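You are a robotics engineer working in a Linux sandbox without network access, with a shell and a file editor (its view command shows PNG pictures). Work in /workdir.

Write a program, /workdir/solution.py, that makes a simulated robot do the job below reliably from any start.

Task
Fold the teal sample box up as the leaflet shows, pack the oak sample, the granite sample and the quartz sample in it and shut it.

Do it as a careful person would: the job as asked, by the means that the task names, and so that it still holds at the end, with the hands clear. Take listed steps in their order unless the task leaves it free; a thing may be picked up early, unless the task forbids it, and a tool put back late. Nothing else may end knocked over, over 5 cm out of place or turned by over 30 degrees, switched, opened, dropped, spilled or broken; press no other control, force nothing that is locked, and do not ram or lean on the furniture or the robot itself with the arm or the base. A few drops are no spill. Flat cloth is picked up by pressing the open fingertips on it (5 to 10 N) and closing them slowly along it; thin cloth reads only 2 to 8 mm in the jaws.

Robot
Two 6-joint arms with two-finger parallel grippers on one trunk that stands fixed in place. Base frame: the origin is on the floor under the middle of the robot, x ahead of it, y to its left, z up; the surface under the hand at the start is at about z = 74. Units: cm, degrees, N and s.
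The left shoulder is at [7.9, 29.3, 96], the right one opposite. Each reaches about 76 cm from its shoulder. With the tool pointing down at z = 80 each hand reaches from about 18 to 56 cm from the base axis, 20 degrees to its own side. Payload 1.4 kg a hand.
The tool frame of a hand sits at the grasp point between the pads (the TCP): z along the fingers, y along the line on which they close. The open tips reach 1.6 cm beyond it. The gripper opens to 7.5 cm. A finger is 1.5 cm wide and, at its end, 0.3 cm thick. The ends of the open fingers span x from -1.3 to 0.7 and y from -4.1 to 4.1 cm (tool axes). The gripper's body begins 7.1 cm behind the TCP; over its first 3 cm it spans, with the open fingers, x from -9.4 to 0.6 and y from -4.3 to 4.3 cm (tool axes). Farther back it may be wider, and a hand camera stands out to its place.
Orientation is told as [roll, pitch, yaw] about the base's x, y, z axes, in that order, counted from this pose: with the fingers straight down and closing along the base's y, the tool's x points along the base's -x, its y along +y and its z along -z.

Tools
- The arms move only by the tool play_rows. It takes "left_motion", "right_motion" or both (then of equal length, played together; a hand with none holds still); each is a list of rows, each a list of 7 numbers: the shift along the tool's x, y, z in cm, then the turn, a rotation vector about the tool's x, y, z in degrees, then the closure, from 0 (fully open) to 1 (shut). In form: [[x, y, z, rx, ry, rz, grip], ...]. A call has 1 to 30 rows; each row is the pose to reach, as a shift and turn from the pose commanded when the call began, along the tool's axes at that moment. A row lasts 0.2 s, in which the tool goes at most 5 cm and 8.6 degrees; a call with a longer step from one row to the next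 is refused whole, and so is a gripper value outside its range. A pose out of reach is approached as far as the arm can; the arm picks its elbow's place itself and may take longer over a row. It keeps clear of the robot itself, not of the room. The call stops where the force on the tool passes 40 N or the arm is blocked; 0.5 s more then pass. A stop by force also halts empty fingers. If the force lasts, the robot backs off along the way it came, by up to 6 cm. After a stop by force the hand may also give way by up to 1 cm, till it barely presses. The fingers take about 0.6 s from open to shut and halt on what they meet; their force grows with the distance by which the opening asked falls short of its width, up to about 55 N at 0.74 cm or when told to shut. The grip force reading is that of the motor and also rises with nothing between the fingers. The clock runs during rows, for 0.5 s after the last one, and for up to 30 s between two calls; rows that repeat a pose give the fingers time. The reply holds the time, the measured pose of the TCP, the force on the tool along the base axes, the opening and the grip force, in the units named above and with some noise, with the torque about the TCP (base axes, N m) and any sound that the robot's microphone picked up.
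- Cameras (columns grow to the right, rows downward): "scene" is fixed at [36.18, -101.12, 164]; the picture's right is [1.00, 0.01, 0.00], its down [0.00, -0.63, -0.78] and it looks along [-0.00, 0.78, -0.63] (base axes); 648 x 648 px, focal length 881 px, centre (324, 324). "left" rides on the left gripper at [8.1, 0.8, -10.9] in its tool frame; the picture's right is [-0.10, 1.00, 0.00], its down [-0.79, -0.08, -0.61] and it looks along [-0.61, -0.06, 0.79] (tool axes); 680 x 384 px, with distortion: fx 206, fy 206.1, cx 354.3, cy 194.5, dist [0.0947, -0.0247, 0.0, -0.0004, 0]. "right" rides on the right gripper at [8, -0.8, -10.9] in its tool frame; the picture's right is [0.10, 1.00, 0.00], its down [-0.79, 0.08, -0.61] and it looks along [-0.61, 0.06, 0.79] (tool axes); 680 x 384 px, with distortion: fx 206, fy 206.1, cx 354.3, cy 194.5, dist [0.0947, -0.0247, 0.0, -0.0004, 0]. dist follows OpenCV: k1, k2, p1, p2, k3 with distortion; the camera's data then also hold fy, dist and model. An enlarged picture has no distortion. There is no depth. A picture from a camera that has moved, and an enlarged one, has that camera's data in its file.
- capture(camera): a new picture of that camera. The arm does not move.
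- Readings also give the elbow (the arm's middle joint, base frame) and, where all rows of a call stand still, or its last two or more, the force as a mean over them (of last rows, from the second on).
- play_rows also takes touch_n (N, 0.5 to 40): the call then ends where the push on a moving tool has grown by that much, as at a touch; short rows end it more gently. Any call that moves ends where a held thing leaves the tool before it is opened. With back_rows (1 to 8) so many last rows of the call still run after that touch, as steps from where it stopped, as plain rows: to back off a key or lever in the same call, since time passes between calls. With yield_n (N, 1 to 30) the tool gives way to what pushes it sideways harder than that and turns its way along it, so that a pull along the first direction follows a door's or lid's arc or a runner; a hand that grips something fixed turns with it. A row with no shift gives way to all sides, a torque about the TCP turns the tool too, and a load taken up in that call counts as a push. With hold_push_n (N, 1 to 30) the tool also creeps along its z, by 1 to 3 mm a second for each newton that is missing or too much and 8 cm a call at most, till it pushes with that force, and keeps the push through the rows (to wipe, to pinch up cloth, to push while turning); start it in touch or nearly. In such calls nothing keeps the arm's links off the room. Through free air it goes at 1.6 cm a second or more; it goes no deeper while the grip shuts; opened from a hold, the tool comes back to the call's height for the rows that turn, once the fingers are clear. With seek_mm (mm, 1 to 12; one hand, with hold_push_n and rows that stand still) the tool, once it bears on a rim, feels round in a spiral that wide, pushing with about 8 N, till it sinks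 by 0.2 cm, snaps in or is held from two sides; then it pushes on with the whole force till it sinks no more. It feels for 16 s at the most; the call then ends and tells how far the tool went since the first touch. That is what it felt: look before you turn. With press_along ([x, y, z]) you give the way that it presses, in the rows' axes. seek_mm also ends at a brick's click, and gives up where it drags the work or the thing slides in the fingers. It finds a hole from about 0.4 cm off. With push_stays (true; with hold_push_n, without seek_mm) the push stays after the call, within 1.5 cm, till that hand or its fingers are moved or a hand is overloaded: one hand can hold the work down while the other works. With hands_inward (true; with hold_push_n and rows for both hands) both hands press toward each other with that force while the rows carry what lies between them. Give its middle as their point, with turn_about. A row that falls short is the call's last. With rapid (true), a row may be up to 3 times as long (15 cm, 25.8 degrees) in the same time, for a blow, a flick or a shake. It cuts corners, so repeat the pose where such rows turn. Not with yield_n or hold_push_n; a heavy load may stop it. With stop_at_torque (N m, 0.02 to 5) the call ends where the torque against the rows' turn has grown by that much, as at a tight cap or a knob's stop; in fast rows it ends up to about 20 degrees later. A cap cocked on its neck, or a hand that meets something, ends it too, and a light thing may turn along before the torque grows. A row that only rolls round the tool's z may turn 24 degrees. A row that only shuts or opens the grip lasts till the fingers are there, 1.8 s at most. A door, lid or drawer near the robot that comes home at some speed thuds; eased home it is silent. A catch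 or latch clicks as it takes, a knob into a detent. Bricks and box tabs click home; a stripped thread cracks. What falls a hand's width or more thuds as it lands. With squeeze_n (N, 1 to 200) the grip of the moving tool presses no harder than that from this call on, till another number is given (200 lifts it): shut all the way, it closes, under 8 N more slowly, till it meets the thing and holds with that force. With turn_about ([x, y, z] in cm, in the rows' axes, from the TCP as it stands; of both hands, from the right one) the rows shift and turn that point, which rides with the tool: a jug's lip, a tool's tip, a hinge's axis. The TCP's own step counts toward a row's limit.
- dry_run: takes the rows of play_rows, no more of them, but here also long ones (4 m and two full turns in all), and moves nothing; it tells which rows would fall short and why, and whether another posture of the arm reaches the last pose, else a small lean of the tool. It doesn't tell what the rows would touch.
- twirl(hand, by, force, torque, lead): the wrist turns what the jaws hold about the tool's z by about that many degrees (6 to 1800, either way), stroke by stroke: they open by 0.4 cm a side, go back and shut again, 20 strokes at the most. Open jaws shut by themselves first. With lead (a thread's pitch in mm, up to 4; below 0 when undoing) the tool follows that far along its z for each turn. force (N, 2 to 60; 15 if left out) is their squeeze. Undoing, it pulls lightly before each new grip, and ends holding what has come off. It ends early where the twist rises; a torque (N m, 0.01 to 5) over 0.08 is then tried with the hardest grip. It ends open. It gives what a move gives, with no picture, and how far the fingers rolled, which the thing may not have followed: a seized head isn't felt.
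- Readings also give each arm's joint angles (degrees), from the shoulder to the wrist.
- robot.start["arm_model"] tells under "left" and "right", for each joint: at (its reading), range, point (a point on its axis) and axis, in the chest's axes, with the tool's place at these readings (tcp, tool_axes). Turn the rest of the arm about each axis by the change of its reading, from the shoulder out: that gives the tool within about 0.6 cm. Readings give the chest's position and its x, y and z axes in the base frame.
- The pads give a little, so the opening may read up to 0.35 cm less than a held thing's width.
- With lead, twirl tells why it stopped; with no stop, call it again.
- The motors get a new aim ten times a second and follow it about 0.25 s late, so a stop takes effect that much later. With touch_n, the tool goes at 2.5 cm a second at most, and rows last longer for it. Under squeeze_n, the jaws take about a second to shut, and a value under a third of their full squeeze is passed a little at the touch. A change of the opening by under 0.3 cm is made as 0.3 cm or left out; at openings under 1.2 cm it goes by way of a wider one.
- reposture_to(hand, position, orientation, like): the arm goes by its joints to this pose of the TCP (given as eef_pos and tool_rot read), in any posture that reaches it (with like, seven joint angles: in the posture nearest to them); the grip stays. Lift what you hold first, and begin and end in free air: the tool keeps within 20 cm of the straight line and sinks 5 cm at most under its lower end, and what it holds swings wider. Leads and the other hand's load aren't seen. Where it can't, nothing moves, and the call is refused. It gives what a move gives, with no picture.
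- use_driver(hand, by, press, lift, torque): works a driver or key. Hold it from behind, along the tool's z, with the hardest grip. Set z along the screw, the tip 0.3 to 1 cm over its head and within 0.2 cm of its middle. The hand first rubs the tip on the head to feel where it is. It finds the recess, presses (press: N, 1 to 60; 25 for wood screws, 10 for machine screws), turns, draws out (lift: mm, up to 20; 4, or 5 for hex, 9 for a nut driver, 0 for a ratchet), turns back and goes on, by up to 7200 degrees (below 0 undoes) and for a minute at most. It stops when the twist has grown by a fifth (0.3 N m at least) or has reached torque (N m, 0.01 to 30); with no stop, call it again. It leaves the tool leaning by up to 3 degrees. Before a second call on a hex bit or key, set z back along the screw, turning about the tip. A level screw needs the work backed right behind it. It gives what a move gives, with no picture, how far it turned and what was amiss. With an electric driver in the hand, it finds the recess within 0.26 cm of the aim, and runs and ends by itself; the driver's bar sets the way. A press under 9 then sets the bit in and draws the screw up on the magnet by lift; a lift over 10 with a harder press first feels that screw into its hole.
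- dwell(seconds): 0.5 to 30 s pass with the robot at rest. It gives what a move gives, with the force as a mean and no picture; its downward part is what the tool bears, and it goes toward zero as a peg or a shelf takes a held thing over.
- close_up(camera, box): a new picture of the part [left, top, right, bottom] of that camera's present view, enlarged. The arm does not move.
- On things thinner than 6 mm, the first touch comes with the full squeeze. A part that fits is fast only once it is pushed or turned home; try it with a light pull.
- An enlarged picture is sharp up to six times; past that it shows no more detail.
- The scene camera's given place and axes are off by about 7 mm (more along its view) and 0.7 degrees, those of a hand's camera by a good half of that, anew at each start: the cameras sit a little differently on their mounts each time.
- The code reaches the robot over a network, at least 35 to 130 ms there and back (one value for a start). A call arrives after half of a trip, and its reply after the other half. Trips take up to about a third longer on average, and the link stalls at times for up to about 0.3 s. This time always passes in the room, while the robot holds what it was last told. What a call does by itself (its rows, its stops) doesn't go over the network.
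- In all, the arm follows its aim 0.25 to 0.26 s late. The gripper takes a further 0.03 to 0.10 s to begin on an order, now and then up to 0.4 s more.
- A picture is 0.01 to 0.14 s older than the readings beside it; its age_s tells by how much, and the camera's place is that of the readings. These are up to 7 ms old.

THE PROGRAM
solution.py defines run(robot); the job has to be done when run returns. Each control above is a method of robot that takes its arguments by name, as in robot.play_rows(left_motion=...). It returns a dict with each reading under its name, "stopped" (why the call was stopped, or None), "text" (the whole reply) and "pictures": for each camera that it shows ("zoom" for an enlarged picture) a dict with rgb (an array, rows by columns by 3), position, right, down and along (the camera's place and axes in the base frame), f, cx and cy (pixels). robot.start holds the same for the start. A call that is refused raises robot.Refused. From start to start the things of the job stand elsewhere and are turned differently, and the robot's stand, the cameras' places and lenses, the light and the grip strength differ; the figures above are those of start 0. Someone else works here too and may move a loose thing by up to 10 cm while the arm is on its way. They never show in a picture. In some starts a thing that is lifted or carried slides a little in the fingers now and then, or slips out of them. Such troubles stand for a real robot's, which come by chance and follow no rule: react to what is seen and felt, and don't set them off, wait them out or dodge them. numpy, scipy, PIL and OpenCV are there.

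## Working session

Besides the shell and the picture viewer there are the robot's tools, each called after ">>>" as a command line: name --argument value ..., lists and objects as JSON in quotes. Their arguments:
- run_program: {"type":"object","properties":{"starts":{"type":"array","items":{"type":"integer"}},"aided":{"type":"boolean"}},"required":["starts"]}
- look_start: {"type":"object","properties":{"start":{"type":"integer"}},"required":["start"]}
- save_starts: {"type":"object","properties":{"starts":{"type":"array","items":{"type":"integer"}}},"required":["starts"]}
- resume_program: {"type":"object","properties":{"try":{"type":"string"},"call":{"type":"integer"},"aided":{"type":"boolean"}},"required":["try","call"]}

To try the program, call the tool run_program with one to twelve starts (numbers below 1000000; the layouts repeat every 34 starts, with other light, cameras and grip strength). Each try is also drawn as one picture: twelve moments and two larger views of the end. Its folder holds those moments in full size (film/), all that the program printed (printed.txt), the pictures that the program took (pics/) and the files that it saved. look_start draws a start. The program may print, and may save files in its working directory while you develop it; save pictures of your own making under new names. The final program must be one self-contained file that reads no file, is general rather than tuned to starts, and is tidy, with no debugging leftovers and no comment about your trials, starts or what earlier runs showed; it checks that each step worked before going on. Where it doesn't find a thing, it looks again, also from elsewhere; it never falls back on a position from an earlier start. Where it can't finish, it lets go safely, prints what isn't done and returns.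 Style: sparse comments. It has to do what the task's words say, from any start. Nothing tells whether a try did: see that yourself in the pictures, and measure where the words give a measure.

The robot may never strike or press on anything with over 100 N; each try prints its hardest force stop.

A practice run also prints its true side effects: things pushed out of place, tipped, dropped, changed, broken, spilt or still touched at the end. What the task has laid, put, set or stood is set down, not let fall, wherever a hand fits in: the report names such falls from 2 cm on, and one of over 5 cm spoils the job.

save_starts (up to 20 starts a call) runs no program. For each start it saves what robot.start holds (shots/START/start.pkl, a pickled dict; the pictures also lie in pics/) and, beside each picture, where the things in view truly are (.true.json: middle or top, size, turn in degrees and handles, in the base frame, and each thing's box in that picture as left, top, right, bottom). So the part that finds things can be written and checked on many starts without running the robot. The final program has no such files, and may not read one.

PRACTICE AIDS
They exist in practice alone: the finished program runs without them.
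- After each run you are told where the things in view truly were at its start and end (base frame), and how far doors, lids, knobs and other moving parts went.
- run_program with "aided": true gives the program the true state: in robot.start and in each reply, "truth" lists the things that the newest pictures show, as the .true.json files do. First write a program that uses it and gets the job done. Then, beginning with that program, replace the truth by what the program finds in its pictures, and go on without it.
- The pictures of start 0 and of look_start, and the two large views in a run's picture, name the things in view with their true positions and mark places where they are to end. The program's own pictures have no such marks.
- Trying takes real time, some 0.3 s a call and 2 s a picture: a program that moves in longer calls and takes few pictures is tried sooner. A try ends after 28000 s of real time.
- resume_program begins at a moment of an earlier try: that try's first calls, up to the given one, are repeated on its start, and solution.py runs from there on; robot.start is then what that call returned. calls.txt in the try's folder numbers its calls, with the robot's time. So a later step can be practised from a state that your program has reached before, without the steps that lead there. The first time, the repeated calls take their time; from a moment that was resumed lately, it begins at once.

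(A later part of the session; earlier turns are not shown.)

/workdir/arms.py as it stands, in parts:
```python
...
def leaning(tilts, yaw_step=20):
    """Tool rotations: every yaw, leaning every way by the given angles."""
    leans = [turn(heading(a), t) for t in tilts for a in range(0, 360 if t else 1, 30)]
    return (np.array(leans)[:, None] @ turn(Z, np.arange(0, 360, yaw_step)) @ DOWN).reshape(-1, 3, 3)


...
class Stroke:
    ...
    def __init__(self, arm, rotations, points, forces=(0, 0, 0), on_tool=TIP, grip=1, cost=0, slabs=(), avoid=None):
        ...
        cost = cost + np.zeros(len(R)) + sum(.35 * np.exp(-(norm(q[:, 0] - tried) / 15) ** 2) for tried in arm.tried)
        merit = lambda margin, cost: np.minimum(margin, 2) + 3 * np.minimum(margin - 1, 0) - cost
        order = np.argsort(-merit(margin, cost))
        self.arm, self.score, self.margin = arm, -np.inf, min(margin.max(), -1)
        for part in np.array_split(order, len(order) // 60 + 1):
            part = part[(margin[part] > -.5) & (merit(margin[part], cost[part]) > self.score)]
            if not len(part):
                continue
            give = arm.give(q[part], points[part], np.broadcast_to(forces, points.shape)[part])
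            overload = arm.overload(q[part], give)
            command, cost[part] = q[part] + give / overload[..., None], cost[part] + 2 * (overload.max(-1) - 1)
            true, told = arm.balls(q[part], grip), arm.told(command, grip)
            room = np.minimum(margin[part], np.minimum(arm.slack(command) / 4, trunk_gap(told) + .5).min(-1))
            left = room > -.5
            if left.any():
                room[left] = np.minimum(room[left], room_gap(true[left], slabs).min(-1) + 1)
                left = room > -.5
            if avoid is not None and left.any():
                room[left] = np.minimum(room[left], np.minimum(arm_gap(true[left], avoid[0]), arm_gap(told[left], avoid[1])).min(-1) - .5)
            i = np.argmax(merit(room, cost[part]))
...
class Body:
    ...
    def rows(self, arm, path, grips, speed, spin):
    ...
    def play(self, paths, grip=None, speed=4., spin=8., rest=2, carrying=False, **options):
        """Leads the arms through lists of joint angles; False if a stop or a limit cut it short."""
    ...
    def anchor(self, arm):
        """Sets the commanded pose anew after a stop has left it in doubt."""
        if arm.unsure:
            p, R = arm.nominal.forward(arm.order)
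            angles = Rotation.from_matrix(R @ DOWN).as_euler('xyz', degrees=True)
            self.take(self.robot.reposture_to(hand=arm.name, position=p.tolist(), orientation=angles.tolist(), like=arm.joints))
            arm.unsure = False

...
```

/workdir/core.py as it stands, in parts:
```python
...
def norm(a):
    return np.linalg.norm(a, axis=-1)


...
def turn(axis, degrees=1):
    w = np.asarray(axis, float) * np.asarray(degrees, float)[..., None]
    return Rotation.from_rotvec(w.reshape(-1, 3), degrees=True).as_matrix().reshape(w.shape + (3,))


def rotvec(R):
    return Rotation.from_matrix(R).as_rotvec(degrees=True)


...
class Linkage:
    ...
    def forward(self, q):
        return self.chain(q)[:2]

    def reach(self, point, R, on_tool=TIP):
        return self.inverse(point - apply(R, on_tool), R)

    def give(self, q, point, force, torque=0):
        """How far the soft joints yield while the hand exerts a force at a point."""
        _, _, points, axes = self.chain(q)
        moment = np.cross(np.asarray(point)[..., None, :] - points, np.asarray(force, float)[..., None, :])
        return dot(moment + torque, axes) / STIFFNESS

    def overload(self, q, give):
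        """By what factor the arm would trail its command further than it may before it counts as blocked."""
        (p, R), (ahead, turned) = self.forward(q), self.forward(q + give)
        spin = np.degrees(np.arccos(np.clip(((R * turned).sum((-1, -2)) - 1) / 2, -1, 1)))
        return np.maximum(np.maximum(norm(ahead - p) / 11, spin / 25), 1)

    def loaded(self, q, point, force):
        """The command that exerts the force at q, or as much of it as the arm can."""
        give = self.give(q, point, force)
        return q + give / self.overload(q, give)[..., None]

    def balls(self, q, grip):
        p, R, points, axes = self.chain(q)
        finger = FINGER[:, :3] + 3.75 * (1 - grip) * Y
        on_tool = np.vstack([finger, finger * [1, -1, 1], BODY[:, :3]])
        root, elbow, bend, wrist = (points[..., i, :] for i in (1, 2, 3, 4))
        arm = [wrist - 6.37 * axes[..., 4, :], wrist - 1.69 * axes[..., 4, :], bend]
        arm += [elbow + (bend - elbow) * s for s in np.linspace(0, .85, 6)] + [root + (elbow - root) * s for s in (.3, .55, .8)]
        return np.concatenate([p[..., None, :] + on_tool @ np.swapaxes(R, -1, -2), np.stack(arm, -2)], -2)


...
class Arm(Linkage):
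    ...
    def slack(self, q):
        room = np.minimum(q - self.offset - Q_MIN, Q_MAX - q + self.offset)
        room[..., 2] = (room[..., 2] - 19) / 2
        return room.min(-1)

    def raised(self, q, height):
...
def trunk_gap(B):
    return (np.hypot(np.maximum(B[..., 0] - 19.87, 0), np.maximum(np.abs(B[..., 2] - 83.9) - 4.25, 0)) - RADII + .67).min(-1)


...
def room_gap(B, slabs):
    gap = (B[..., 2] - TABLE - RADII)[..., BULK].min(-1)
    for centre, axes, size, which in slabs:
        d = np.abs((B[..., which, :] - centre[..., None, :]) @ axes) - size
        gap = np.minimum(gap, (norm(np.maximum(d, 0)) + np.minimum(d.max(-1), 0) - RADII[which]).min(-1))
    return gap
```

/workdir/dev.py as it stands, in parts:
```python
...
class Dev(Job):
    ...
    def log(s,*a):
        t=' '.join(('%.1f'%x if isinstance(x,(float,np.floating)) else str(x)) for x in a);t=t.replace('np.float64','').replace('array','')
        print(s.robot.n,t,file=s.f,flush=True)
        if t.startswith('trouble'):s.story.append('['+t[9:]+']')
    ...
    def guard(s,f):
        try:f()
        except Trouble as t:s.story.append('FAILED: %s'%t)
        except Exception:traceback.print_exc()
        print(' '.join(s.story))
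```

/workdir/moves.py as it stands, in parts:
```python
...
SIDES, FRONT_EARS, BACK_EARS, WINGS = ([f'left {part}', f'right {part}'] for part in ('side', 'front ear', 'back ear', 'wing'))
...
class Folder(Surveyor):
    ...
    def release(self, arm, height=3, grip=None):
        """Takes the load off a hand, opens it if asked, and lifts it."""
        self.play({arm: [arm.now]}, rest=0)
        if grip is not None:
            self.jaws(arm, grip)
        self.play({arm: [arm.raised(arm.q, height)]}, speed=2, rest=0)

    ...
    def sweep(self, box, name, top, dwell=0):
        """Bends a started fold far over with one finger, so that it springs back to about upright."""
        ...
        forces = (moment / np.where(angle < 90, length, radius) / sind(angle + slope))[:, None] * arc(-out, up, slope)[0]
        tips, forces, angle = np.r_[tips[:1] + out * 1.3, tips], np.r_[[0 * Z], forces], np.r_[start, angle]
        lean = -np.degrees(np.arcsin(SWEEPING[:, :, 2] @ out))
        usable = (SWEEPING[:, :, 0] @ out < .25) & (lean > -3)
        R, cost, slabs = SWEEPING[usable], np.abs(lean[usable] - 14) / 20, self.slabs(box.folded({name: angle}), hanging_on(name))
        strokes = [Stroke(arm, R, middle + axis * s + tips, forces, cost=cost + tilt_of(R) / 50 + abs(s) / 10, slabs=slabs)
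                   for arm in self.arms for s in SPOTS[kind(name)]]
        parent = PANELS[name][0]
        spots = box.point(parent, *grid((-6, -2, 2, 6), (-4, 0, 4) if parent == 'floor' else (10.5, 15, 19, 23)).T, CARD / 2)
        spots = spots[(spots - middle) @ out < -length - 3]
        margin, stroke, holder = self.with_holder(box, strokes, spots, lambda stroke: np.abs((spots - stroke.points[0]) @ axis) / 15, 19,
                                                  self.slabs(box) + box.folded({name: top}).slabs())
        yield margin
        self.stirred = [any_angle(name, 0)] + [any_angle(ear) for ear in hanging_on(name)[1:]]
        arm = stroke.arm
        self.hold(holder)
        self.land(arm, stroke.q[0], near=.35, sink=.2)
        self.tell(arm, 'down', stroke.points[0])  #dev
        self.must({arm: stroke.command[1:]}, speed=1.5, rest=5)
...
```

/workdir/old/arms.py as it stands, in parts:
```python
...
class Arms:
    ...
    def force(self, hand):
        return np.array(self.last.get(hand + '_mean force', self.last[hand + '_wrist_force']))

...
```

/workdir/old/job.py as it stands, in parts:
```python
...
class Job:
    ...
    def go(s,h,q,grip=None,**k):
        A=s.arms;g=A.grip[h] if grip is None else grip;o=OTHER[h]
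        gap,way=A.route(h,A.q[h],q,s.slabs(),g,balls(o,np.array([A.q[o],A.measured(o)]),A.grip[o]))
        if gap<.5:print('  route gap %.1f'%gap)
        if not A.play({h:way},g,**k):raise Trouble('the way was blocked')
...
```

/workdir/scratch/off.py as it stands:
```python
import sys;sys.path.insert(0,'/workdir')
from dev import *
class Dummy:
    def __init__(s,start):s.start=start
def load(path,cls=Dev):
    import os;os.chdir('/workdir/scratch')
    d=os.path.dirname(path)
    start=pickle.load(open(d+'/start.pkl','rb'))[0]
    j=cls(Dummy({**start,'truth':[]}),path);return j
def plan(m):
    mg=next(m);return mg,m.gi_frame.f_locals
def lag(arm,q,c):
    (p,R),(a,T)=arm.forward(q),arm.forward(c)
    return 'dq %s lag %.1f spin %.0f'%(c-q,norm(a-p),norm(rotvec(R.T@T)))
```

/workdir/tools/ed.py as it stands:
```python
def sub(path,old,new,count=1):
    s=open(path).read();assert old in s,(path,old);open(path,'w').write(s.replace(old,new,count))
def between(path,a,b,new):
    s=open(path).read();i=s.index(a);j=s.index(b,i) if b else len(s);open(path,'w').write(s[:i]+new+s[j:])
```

```bash
cd /workdir; cat > scratch/t22.py <<'E'
from off import *
j=load('/workdir/runs/078_start25/c385.pkl')
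for arm,tip,rpy,F,res in [('left',[41.8,-17.4,74.1],[27,-14,-154],19,'BLOCK at .8 of 11, not .65'),('left',[41.6,-16.9,74.1],[15,-25,-123],17.4,'ok'),('left',[37.1,-17.3,74],[13,-7,-151],17.3,'ok'),
   ('right',[48.5,-24.9,73.9],[-8,-13,-89],17,'ok'),('left',[40.5,-16.5,73.9],[-26,14,27],16.6,'ok'),('right',[44.8,-28.8,73.9],[1,0,30],19,'ok')]:
    a=j.arms[arm=='right'];R=Rotation.from_euler('xyz',rpy,degrees=True).as_matrix()@DOWN;q=a.reach(np.array(tip),R)
    g=a.give(q,np.array(tip),-19*Z);print(res,q,lag(a,q,q+g),'over %.2f'%a.overload(q,g))
mg,L=plan(j.sweep(j.box,'right wing',160));h=L['holder'];print(h.q,lag(h.arm,h.q[0],h.command[0]))
for s in (1,.8,.65):print(len(j.rows(h.arm,[h.q[0],h.q[0]+s*(h.command[0]-h.q[0])],1,1.5,8)),len(j.rows(h.arm,[h.q[0]],1,1.5,8)))
E
cd scratch; python t22.py; grep -n "hold [lr]\|blocked" ../runs/078_start25/log.txt | cut -c1-120 | head -20
```

```text
BLOCK at .8 of 11, not .65 [-51.1  65.6  47.2  42.6  18.1  95.5] dq [ 0.   8.   4.7 12.2 -1.5 -2.1] lag 16.0 spin 26 over 1.45
ok [-50.7  71.8  32.2  53.1  18.1  65.3] dq [ 0.   7.9  4.5  9.2 -1.9 -1.1] lag 14.1 spin 22 over 1.29
ok [-58.2  72.3  29.7  65.3   7.4  91.2] dq [ 0.   7.6  4.2  6.3  2.1 -1.1] lag 12.3 spin 18 over 1.12
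ok [ 5.8 55.1 62.4 71.7 12.1 96.7] dq [ 0.   5.5  2.5 -4.   0.5  0.6] lag 5.3 spin 4 over 1.00
ok [-42.8  72.4  38.3  48.2  20.8 -77. ] dq [  0.    7.6   4.2   8.  -10.6   2. ] lag 14.2 spin 22 over 1.29
ok [  3.7  48.4  76.3  55.8  -0.9 -26.3] dq [ 0.   4.9  2.3 -4.5 -1.8 -0.1] lag 4.4 spin 3 over 1.00
[[-51.3  65.6  46.9  43.2  18.2  94.7]] dq [ 0.   5.5  3.2  8.3 -1.1 -1.4] lag 11.2 spin 18
54 46
53 46
51 46
6:222     hold r tip [43.9 -8.6 74. ] rpy [ 12.   7. -29.] F [-0.3  0.4 15.2] w 0.00 [43.9 -8.3 74.3]
33:278     hold l tip [35.1 -0.9 77.1] rpy [  3. -38. -96.] F [-0.4 -0.3 16.1] w 0.23 [34.6 -0.6 76.6]
36:282     hold l tip [35.  -0.9 77.1] rpy [  3. -38. -96.] F [-1.4  1.3 18.1] w 0.23
43:301   !! ['stopped in row 9 (left hand): the arm was blocked; the commanded pose is now the measured one'] stopped in
50:319     hold l tip [53.2 -2.5 78. ] rpy [-1. 24. 86.] F [-1.6  0.8 16.4] w 0.23 [52.6 -2.2 76.6]
53:323     hold l tip [53.2 -2.5 78. ] rpy [-1. 24. 87.] F [-1.3  1.  16.1] w 0.23
62:352   !! ['stopped in row 6 (right hand): the arm was blocked (hand on something outside); the commanded pose is now 
76:394   !! ['stopped in row 11 (left hand): the arm was blocked (hand on something outside); the commanded pose is now 
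82:413   !! ['stopped in row 11 (left hand): the arm was blocked (hand on something outside); the commanded pose is now 
88:432   !! ['stopped in row 11 (left hand): the arm was blocked (hand on something outside); the commanded pose is now 
94:451   !! ['stopped in row 11 (left hand): the arm was blocked (hand on something outside); the commanded pose is now 
100:470   !! ['stopped in row 11 (left hand): the arm was blocked (hand on something outside); the commanded pose is now
106:489   !! ['stopped in row 11 (left hand): the arm was blocked (hand on something outside); the commanded pose is now
112:507   !! ['stopped in row 11 (left hand): the arm was blocked (hand on something outside); the commanded pose is now
118:525   !! ['stopped in row 11 (left hand): the arm was blocked (hand on something outside); the commanded pose is now
124:543   !! ['stopped in row 11 (left hand): the arm was blocked (hand on something outside); the commanded pose is now
130:561   !! ['stopped in row 11 (left hand): the arm was blocked (hand on something outside); the commanded pose is now
```

View /workdir/runs/081_start25/film.png

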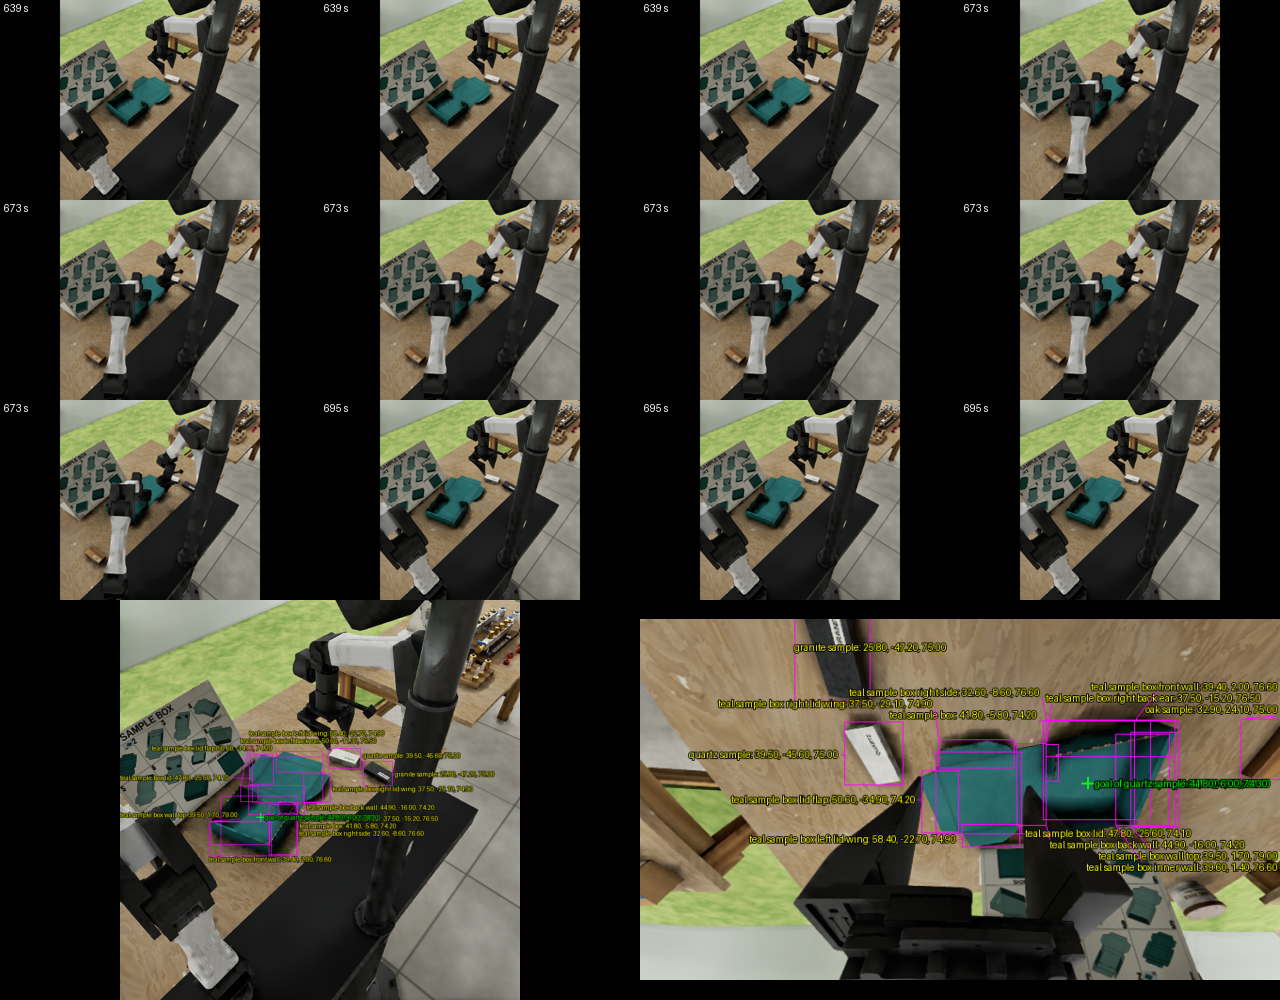

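```bash
cd /workdir; sed -n '38,48p;58,64p' runs/078_start25/log.txt | cut -c1-250; sed -n '296,303p;348,354p' runs/078_start25/calls.txt
```

```text
294   seen 0.91 [ 44.3  -7.  175.9] ls 91(1.0) rs 92(0.9) lfe 91(0.5) rfe 91(0.5) lbe -19(0.8) rbe 91(1.0) fw 90(0.8) wt 76(0.8) iw 105(0.2) TRUE [ 44.2  -7.5 176. ] ls 90 rs 91 lfe 90 rfe 90 lbe -18 rbe 91 fw 89 wt 92 iw 88
294 turning the back ears in [('tuck_ear', 'left back ear')] [0.4]
294 > tuck_ear left back ear
298 confirm 0.95 [0.  0.1 0.1]
300     grip l tip [54.6 -2.6 78.9] rpy [ 0. 42. 86.] F [-1.2  1.2  4.7] w 0.19 [54.3 -1.7 76.6]
301   !! ['stopped in row 9 (left hand): the arm was blocked; the commanded pose is now the measured one'] stopped in row 9 (left hand): the arm was blocked; the commanded pose is now the measured one [0.7, -0.4, -0.6] [-0.4, 0.2, 0.0]
301 trouble: a move was cut short
312   seen 0.90 [ 42.6  -7.6 176.9] ls 93(1.0) rs 92(1.0) lfe 91(0.5) rfe 91(0.1) lbe -20(0.8) rbe 91(1.0) fw 90(0.8) wt 77(0.8) iw 105(0.4) TRUE [ 42.6  -8.2 177. ] ls 91 rs 91 lfe 90 rfe 90 lbe -18 rbe 91 fw 89 wt 91 iw 88
312 turning the back ears in [('tuck_ear', 'left back ear')] [0.4]
312 > tuck_ear left back ear
316 confirm 0.84 [0.  0.1 0.2]
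338 confirm 0.94 [-0.1 -0.1  0.2]
345     landed r tip [ 52.9 -28.8  74.2] rpy [ -1.  -0. -92.] F [-0.2 -0.1  0.7] w 7.49 [ 0.4 -0.1  0.1]
350     bear r tip [ 51.8 -28.8  72.9] rpy [ -4.  -0. -92.] F [ 7.4 -0.9 26.6] w 7.45 [-0.7 -0.1 -1.1] [-0.7 -0.1 -1.6] cop -3.7
351     clamp r tip [ 51.4 -28.7  72.9] rpy [ -5.  -0. -92.] F [ 7.9 -0.9 27.2] w 6.57 17.9
352   !! ['stopped in row 6 (right hand): the arm was blocked (hand on something outside); the commanded pose is now the measured one'] stopped in row 6 (right hand): the arm was blocked (hand on something outside); the commanded pose is now the meas
352     rolled r tip [ 51.1 -28.7  75.2] rpy [ 33.   0. -92.] F [0.2 0.  0.8] w 1.98
363   seen 0.87 [ 42.8  -7.4 177.3] ls 93(1.0) rs 92(1.0) lfe 90(0.1) rfe 91(0.1) lbe 92(0.7) rbe 91(1.0) fw 90(0.8) wt 78(0.6) iw 105(0.3) lw 23(1.0) TRUE [ 42.6  -8.  177. ] ls 91 rs 91 lfe 90 rfe 90 lbe 91 rbe 91 fw 89 wt 92 iw 88 lw 25
296 505.8 s play_rows
297 505.8 s close_up
298 505.8 s close_up
299 507.5 s play_rows
300 511.4 s play_rows
301 514.3 s play_rows
302 515.0 s play_rows
303 516.8 s play_rows
348 582.8 s play_rows
349 584.0 s play_rows
350 585.1 s play_rows
351 592.4 s play_rows
352 595.8 s play_rows
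353 596.7 s play_rows
354 598.4 s play_rows
```

```bash
cd /workdir; cat > solution.py <<'E'
import sys;sys.path.insert(0,'/workdir')
from dev import *
def run(robot):
    j=Dev(robot);j.robot.out=lambda *a:None;rng=np.random.default_rng(1);rows=[]
    j.leaflet=np.array([200.,0,0]);j.play({a:[a.parked] for a in j.arms})
    a=j.arms[0];R=leaning([0,15,30,40],45)
    j.play({a.other:[a.other.aside]})
    todo=[]
    while len(todo)<22:
        p=np.array([rng.uniform(32,48),rng.uniform(-15,5),74.2]);r=R[rng.integers(len(R))];q=a.reach(p,r);g=a.give(q,p,-30*Z)
        if a.slack(q)>10 and a.slack(q+g)>3 and trunk_gap(a.balls(q+g,1))>1 and room_gap(a.balls(q,1),[])>.3:todo.append((p,q))
    for p,q in todo:
        j.go(a,a.raised(q,1),1);j.play({a:[a.raised(q,-.5)]});last=''
        for F in range(8,38,2):
            c=q+a.give(q,p,-F*Z);ok=j.play({a:[c]},speed=2,rest=4)
            if not ok:break
            now=a.now.copy();f=a.force.copy();t=a.torque.copy()
        else:F=99
        (P,Q),(A,B)=a.forward(now),a.forward(c)
        j.log(F,q.round(0),'dq',c-now,'lag',A-P,'%.1f spin %.0f'%(norm(A-P),norm(rotvec(Q.T@B))),'F',f,(j.reply['stopped'] or j.reply['text'][:90])[:60])
        rows.append((F,q,now,c,f,t));j.release(a,5);j.anchor(a)
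    pickle.dump(rows,open('blk.pkl','wb'))
E
```

```text
(no output)
```

>>> run_program --starts '[25]' --aided true

```text
start 25: the program ran to its end; ended at 506 s after 320 calls; force stops 0; side effects: none; picture: runs/082_start25/film.png
truly, at the start (base frame, cm): teal sample box middle [43.9, -6.8, 74.1], turned 176.0 degrees; oak sample middle [32.9, 24.1, 75.0], turned -172.0 degrees; teal sample box inside top [43.9, -6.9, 74.3], turned 176.0 degrees; granite sample middle [25.8, -47.2, 75.0], turned 180.0 degrees; quartz sample middle [39.5, -45.6, 75.0], turned -164.0 degrees; teal sample box right lid wing middle [31.5, -27.1, 74.1], turned to 0.0 degrees (shut 90.0, open 0.0); teal sample box lid flap middle [42.0, -37.1, 74.1], turned to 0.0 degrees (shut 90.0, open 0.0); teal sample box lid middle [42.6, -27.4, 74.1], turned to 0.0 degrees (shut 90.0, open 0.0); teal sample box right back ear middle [31.2, -16.5, 74.1], turned to 0.0 degrees (shut 90.0, open 0.0); teal sample box back wall middle [43.3, -17.4, 74.1], turned to -0.0 degrees (shut 90.0, open 0.0); teal sample box left lid wing middle [53.6, -28.5, 74.1], turned to 0.0 degrees (shut 90.0, open 0.0); teal sample box right side middle [31.8, -6.0, 74.1], turned to 0.0 degrees (shut 90.0, open 0.0); teal sample box inner wall middle [45.0, 9.4, 74.1], turned to 0.0 degrees (shut 90.0, open 0.0); teal sample box right front ear middle [32.6, 4.7, 74.1], turned to -0.0 degrees (shut 90.0, open 0.0); teal sample box wall top middle [44.8, 6.6, 74.1], turned to -0.0 degrees (shut 90.0, open 0.0); teal sample box left back ear middle [55.3, -18.1, 74.1], turned to 0.0 degrees (shut 90.0, open 0.0)
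truly, at the end (base frame, cm): teal sample box middle [44.0, -6.4, 74.1], turned 176.0 degrees; oak sample middle [32.9, 24.1, 75.0], turned -172.0 degrees; teal sample box inside top [44.0, -6.6, 74.3], turned 176.0 degrees; granite sample middle [25.8, -47.2, 75.0], turned 180.0 degrees; quartz sample middle [39.5, -45.6, 75.0], turned -164.0 degrees; teal sample box right side middle [31.9, -5.6, 74.2], turned to 0.0 degrees (shut 90.0, open 0.0); teal sample box front wall middle [44.7, 4.2, 74.1], turned to 0.0 degrees (shut 90.0, open 0.0); teal sample box back wall middle [43.3, -17.0, 74.2], turned to 0.0 degrees (shut 90.0, open 0.0); teal sample box wall top middle [44.9, 6.9, 74.2], turned to 0.1 degrees (shut 90.0, open 0.0); teal sample box right front ear middle [32.7, 5.1, 74.2], turned to 0.3 degrees (shut 90.0, open 0.0); teal sample box left side middle [56.1, -7.2, 74.2], turned to 0.0 degrees (shut 90.0, open 0.0); teal sample box right back ear middle [31.2, -16.2, 74.2], turned to 0.0 degrees (shut 90.0, open 0.0); teal sample box inner wall middle [45.1, 9.7, 74.2], turned to -0.0 degrees (shut 90.0, open 0.0); teal sample box left front ear middle [56.8, 3.5, 74.2], turned to 0.0 degrees (shut 90.0, open 0.0); teal sample box left back ear middle [55.4, -17.8, 74.2], turned to 0.0 degrees (shut 90.0, open 0.0); teal sample box lid middle [42.6, -27.1, 74.1], turned to -0.0 degrees (shut 90.0, open 0.0)
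truly, parts that move: teal sample box right lid wing turns from 90 (shut) to 0 (open) degrees: 0 at the start, 0 to 0 on the way, 0 at the end; teal sample box lid flap turns from 90 (shut) to 0 (open) degrees: 0 at the start, 0 to 0 on the way, 0 at the end; teal sample box lid turns from 90 (shut) to 0 (open) degrees: 0 at the start, 0 to 0 on the way, -0 at the end; teal sample box right back ear turns from 90 (shut) to 0 (open) degrees: 0 at the start, 0 to 0 on the way, 0 at the end; teal sample box back wall turns from 90 (shut) to 0 (open) degrees: -0 at the start, -0 to -0 on the way, 0 at the end; teal sample box left lid wing turns from 90 (shut) to 0 (open) degrees: 0 at the start, 0 to 0 on the way, 0 at the end; teal sample box right side turns from 90 (shut) to 0 (open) degrees: 0 at the start, -0.1 to 0 on the way, 0 at the end; teal sample box inner wall turns from 90 (shut) to 0 (open) degrees: 0 at the start, 0 to 0 on the way, -0 at the end
```

```bash
cd /workdir; cut -c1-220 runs/082_start25/log.txt | sed 's/  */ /g'
```

```text
9 16 [-48. 45. 90. 15. -28. -85.] dq [-0.1 5.4 3.3 10.9 3. 1.6] lag [-6.9 6.1 -7. ] 11.6 spin 21 F [ 0.2 0.3 12.6] stopped in row 5 (left hand): the arm was blocked (hand on s
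29 99 [-40. 33. 104. 32. -10. -84.] dq [ 0. 8.4 5.2 9.3 -2.2 1.6] lag [-8.5 8. -5.3] 12.8 spin 23 F [-0.2 0.8 31.6] clock: 47.9
left_eef_pos: [33.48, 5.12, 74.91]
left_tool_rot
45 30 [-47. 66. 42. 65. -29. -46.] dq [-0.1 10.4 5. -0.2 9.6 -1.6] lag [ -7.3 3.5 -10.3] 13.1 spin 17 F [-0.8 1.5 28.3] stopped in row 5 (left hand): the arm was blocked (hand on s
65 36 [-34. 55. 61. 55. 12. 10.] dq [ 0.2 10.7 5.1 -0.8 -5.5 1.7] lag [-5.5 5.9 -9. ] 12.1 spin 16 F [-0.8 0. 31.9] stopped in row 4 (left hand): the arm was blocked (hand on s
85 99 [-63. 60. 65. 72. -25. 69.] dq [ 0.1 9.4 2.9 -17.3 21.5 1.5] lag [ -5.2 -2.1 -11.4] 12.7 spin 22 F [-1.3 0.6 37.4] clock: 135.8
left_eef_pos: [32.49, 1.6, 75.61]
left_tool_rot
97 22 [-34. 56. 66. 33. 32. 48.] dq [ 0.1 8. 4.3 9.2 -6.6 -0.4] lag [-7.4 7.4 -9. ] 13.8 spin 23 F [-1.1 -0.2 19.1] stopped in row 5 (left hand): the arm was blocked (hand on s
109 20 [-44. 58. 70. 22. 28. -51.] dq [ -0.1 7.1 3.8 9.4 -10.3 2.8] lag [-4.7 8. -9.5] 13.3 spin 22 F [ 0.2 0.8 17.4] stopped in row 5 (left hand): the arm was blocked; the comma
128 34 [-48. 61. 55. 57. -29. -1.] dq [-0.1 10.2 5.1 -3.2 16.2 -3.9] lag [ -8. 1.7 -10.6] 13.4 spin 20 F [-0.4 0.6 30.7] stopped in row 4 (left hand): the arm was blocked (hand on s
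148 36 [-49. 54. 75. 44. -29. 87.] dq [-0.2 10.4 5.3 3.5 25.6 -1. ] lag [-11.8 3.5 -11.8] 17.1 spin 32 F [-1.1 1.4 32.2] stopped in row 3 (left hand): the arm was blocked (hand on s
157 14 [-46. 38. 106. -3. -10. -42.] dq [ 0.1 4.2 2.8 10.5 0.3 0.7] lag [-5.6 5.8 -5.6] 9.9 spin 18 F [ 1.1 -1.1 8.7] stopped in row 5 (left hand): the arm was blocked (hand on s
170 22 [-41. 43. 94. 12. -25. -34.] dq [ 0.3 6.9 4.2 12.5 5. 0.1] lag [-9.2 6.5 -7.5] 13.5 spin 24 F [-0.2 -0.2 18.7] stopped in row 5 (left hand): the arm was blocked (hand on s
190 99 [-32. 64. 55. 76. 26. -28.] dq [ -0. 9.3 3.2 -20. -19. 2.5] lag [ 3.3 4.1 -11.6] 12.8 spin 21 F [-1.9 1.2 36.2] clock: 303.3
left_eef_pos: [33.81, 2.05, 75.47]
left_tool_ro
199 16 [-51. 53. 74. 24. 4. 83.] dq [ 0. 5.7 3.3 11.2 2.4 -1.8] lag [-6.5 6.9 -7.8] 12.3 spin 21 F [-0.5 0.3 14.8] stopped in row 5 (left hand): the arm was blocked (hand on s
206 10 [-47. 44. 100. -3. 8. 85.] dq [ 0.2 3. 2.3 8.6 0.9 -1.2] lag [-4.3 4.4 -5.3] 8.1 spin 14 F [ 0.8 -1.3 5.5] stopped in row 5 (left hand): the arm was blocked; the comma
219 22 [-28. 42. 102. 1. 20. -34.] dq [ 0.1 6.4 3.6 13.5 -7.6 2.7] lag [-8.3 7. -7.4] 13.1 spin 24 F [-0.1 -0.3 17.9] stopped in row 5 (left hand): the arm was blocked (hand on s
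238 34 [-51. 64. 52. 56. -39. -3.] dq [ 0. 10.4 5. -3.1 20.7 -5.2] lag [ -8.8 1.8 -12. ] 15.0 spin 23 F [-0.5 0.8 30.4] stopped in row 4 (left hand): the arm was blocked; the comma
248 16 [-47. 45. 90. 6. -11. 1.] dq [ 0.1 5.4 3.2 11.1 2.4 -0.8] lag [-6.6 6.3 -6.9] 11.4 spin 20 F [-0. -0.4 12.8] stopped in row 5 (left hand): the arm was blocked (hand on s
263 26 [-54. 37. 101. 12. 3. 35.] dq [-0.2 7.4 4.6 14.2 2.6 -1.8] lag [-8.3 9.8 -6.7] 14.5 spin 26 F [ 0.6 0.6 21.9] stopped in row 5 (left hand): the arm was blocked (hand on s
283 36 [-51. 48. 74. 46. 9. 38.] dq [ 0.2 10.2 5.8 3.4 0.1 0. ] lag [-6.3 7.9 -8. ] 12.9 spin 19 F [-1.4 0.6 31.8] stopped in row 4 (left hand): the arm was blocked (hand on s
290 10 [-44. 49. 89. 3. -9. -86.] dq [ 0.2 3.3 2.4 9. -0.9 0.9] lag [-4.3 4.8 -6. ] 8.8 spin 15 F [ 0.9 -1.5 5.8] stopped in row 5 (left hand): the arm was blocked; the comma
299 14 [-53. 55. 70. 28. -31. -91.] dq [-0.1 5.4 3. 8.8 3.3 1.4] lag [-5.6 5.7 -7.4] 10.9 spin 18 F [-0.2 0.7 11.5] stopped in row 5 (left hand): the arm was blocked (hand on s
317 32 [-49. 58. 56. 59. -29. -92.] dq [ 0.1 10.5 5.8 4.9 8.8 0.9] lag [-9. 6.5 -9.9] 14.9 spin 23 F [-0.4 0.6 29.1] stopped in row 4 (left hand): the arm was blocked (hand on s
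```

```bash
cd /workdir; cat > /tmp/e.py <<'E'
import sys;sys.path.insert(0,'tools')
from ed import *
between('core.py',"    def overload(self, q, give):","    def balls(",'''    def loaded(self, q, point, force, with_share=False):
        """The command that exerts the force at q, or the share of it that does not leave the arm trailing as if blocked."""
        give = self.give(q, point, force)
        lag = norm(self.forward(q + give)[0] - self.forward(q)[0])
        share = 1 / np.maximum(np.maximum((lag - .38 * norm(force)) / 4.2, np.abs(give[..., :3]).max(-1) / 9.4), 1)
        command = q + give * share[..., None]
        return (command, share) if with_share else command

''')
sub('arms.py',"""            give = arm.give(q[part], points[part], np.broadcast_to(forces, points.shape)[part])
            overload = arm.overload(q[part], give)
            command, cost[part] = q[part] + give / overload[..., None], cost[part] + 2 * (overload.max(-1) - 1)
""","""            command, share = arm.loaded(q[part], points[part], np.broadcast_to(forces, points.shape)[part], True)
            cost[part] += 3 * (1 / share.min(-1) - 1)
""")
sub('moves.py',"(10.5, 15, 19, 23)","(15, 18, 21, 24, 26.5)")
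sub('moves.py',"lambda stroke: np.abs((spots - stroke.points[0]) @ axis) / 15, 19,","lambda stroke: ((spots - stroke.points[0]) @ axis / 8) ** 2, 19,")
E
python /tmp/e.py
cat > solution.py <<'E'
import sys;sys.path.insert(0,'/workdir')
from dev import *
def run(robot):
    j=Dev(robot,'/workdir/runs/078_start25/c385.pkl');j.guard(j.finish)
E
cat > scratch/t21.py <<'E'
from off import *
j=load('/workdir/runs/078_start25/c385.pkl')
for n in WINGS:
    mg,L=plan(j.sweep(j.box,n,160))
    s,h=L['stroke'],L['holder'];print(n,mg,s and (s.arm.name,s.points[0],h.points[0],lag(h.arm,h.q[0],h.command[0])))
E
cd scratch; python t21.py
```

```text
left wing 1.9322012041448517 ('right', array([ 58.2, -26. ,  74.1]), array([ 37.5, -21.9,  74.2]), 'dq [ 0.   3.9  2.3  5.5 -2.1  1. ] lag 7.9 spin 12')
right wing 0.2589783605204299 ('left', array([ 28.9, -25.9,  74.1]), array([ 45.5, -28. ,  74.2]), 'dq [ 0.   5.   2.5 -1.5  4.3 -1.1] lag 5.3 spin 7')
```

>>> resume_program --try "078_start25" --call 385 --aided true

```text
start 25: the program ran to its end; ended at 1180 s after 336 calls; force stops 0; side effects: none; picture: runs/083_start25/film.png
truly, at the start (base frame, cm): teal sample box middle [43.9, -6.8, 74.1], turned 176.0 degrees; oak sample middle [32.9, 24.1, 75.0], turned -172.0 degrees; teal sample box inside top [43.9, -6.9, 74.3], turned 176.0 degrees; granite sample middle [25.8, -47.2, 75.0], turned 180.0 degrees; quartz sample middle [39.5, -45.6, 75.0], turned -164.0 degrees; teal sample box right lid wing middle [31.5, -27.1, 74.1], turned to 0.0 degrees (shut 90.0, open 0.0); teal sample box lid flap middle [42.0, -37.1, 74.1], turned to 0.0 degrees (shut 90.0, open 0.0); teal sample box lid middle [42.6, -27.4, 74.1], turned to 0.0 degrees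 (shut 90.0, open 0.0); teal sample box right back ear middle [31.2, -16.5, 74.1], turned to 0.0 degrees (shut 90.0, open 0.0); teal sample box back wall middle [43.3, -17.4, 74.1], turned to -0.0 degrees (shut 90.0, open 0.0); teal sample box left lid wing middle [53.6, -28.5, 74.1], turned to 0.0 degrees (shut 90.0, open 0.0); teal sample box right side middle [31.8, -6.0, 74.1], turned to 0.0 degrees (shut 90.0, open 0.0); teal sample box inner wall middle [45.0, 9.4, 74.1], turned to 0.0 degrees (shut 90.0, open 0.0); teal sample box right front ear middle [32.6, 4.7, 74.1], turned to -0.0 degrees (shut 90.0, open 0.0); teal sample box wall top middle [44.8, 6.6, 74.1], turned to -0.0 degrees (shut 90.0, open 0.0); teal sample box left back ear middle [55.3, -18.1, 74.1], turned to 0.0 degrees (shut 90.0, open 0.0)
truly, at the end (base frame, cm): teal sample box middle [34.8, 9.2, 74.1], turned -161.0 degrees; oak sample middle [34.6, 8.5, 75.3], turned 108.0 degrees; teal sample box inside top [34.9, 9.0, 74.3], turned -161.0 degrees; quartz sample middle [40.0, 10.3, 75.3], turned -72.0 degrees; teal sample box wall top middle [32.3, 16.6, 79.0], turned to 91.4 degrees (shut 90.0, open 0.0); teal sample box front wall middle [32.2, 16.9, 76.6], turned to 89.4 degrees (shut 90.0, open 0.0); teal sample box inner wall middle [32.4, 16.2, 76.6], turned to 87.8 degrees (shut 90.0, open 0.0); teal sample box lid flap middle [32.6, 15.8, 76.4], turned to 85.1 degrees (shut 90.0, open 0.0); teal sample box right front ear middle [25.9, 14.4, 76.6], turned to 89.6 degrees (shut 90.0, open 0.0); teal sample box lid middle [35.0, 8.5, 78.7], turned to 94.7 degrees (shut 90.0, open 0.0); teal sample box left side middle [44.0, 12.2, 76.6], turned to 89.7 degrees (shut 90.0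, open 0.0); teal sample box left lid wing middle [43.5, 11.6, 76.9], turned to 95.6 degrees (shut 90.0, open 0.0); teal sample box right lid wing middle [26.2, 5.7, 76.8], turned to 87.9 degrees (shut 90.0, open 0.0); teal sample box right side middle [25.6, 6.1, 76.6], turned to 89.7 degrees (shut 90.0, open 0.0); teal sample box left back ear middle [43.9, 3.9, 76.6], turned to 89.4 degrees (shut 90.0, open 0.0); teal sample box right back ear middle [30.8, -0.5, 76.6], turned to 89.6 degrees (shut 90.0, open 0.0)
truly, parts that move: teal sample box right lid wing turns from 90 (shut) to 0 (open) degrees: 0 at the start, 0 to 162 on the way, 87.9 at the end; teal sample box lid flap turns from 90 (shut) to 0 (open) degrees: 0 at the start, 0 to 155.3 on the way, 85.1 at the end; teal sample box lid turns from 90 (shut) to 0 (open) degrees: 0 at the start, -0.1 to 94.9 on the way, 94.7 at the end; teal sample box right back ear turns from 90 (shut) to 0 (open) degrees: 0 at the start, 0 to 91.3 on the way, 89.6 at the end; teal sample box back wall turns from 90 (shut) to 0 (open) degrees: -0 at the start, -0.5 to 90.5 on the way, 87.6 at the end; teal sample box left lid wing turns from 90 (shut) to 0 (open) degrees: 0 at the start, 0 to 172 on the way, 95.6 at the end; teal sample box right side turns from 90 (shut) to 0 (open) degrees: 0 at the start, 0 to 91.2 on the way, 89.7 at the end; teal sample box inner wall turns from 90 (shut) to 0 (open) degrees: 0 at the start, 0 to 87.8 on the way, 87.8 at the end
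<sides@385> <ears@385> <wall@385> sw-lw=98 (35,8,198) sw-rw=51 sw-rw=54 sw-rw=55 sw-rw=88 cr-f=23 sw-f=82 <folded@554> ca-o ca-g ca-q <packed@639> li- li- sh- sh-
```

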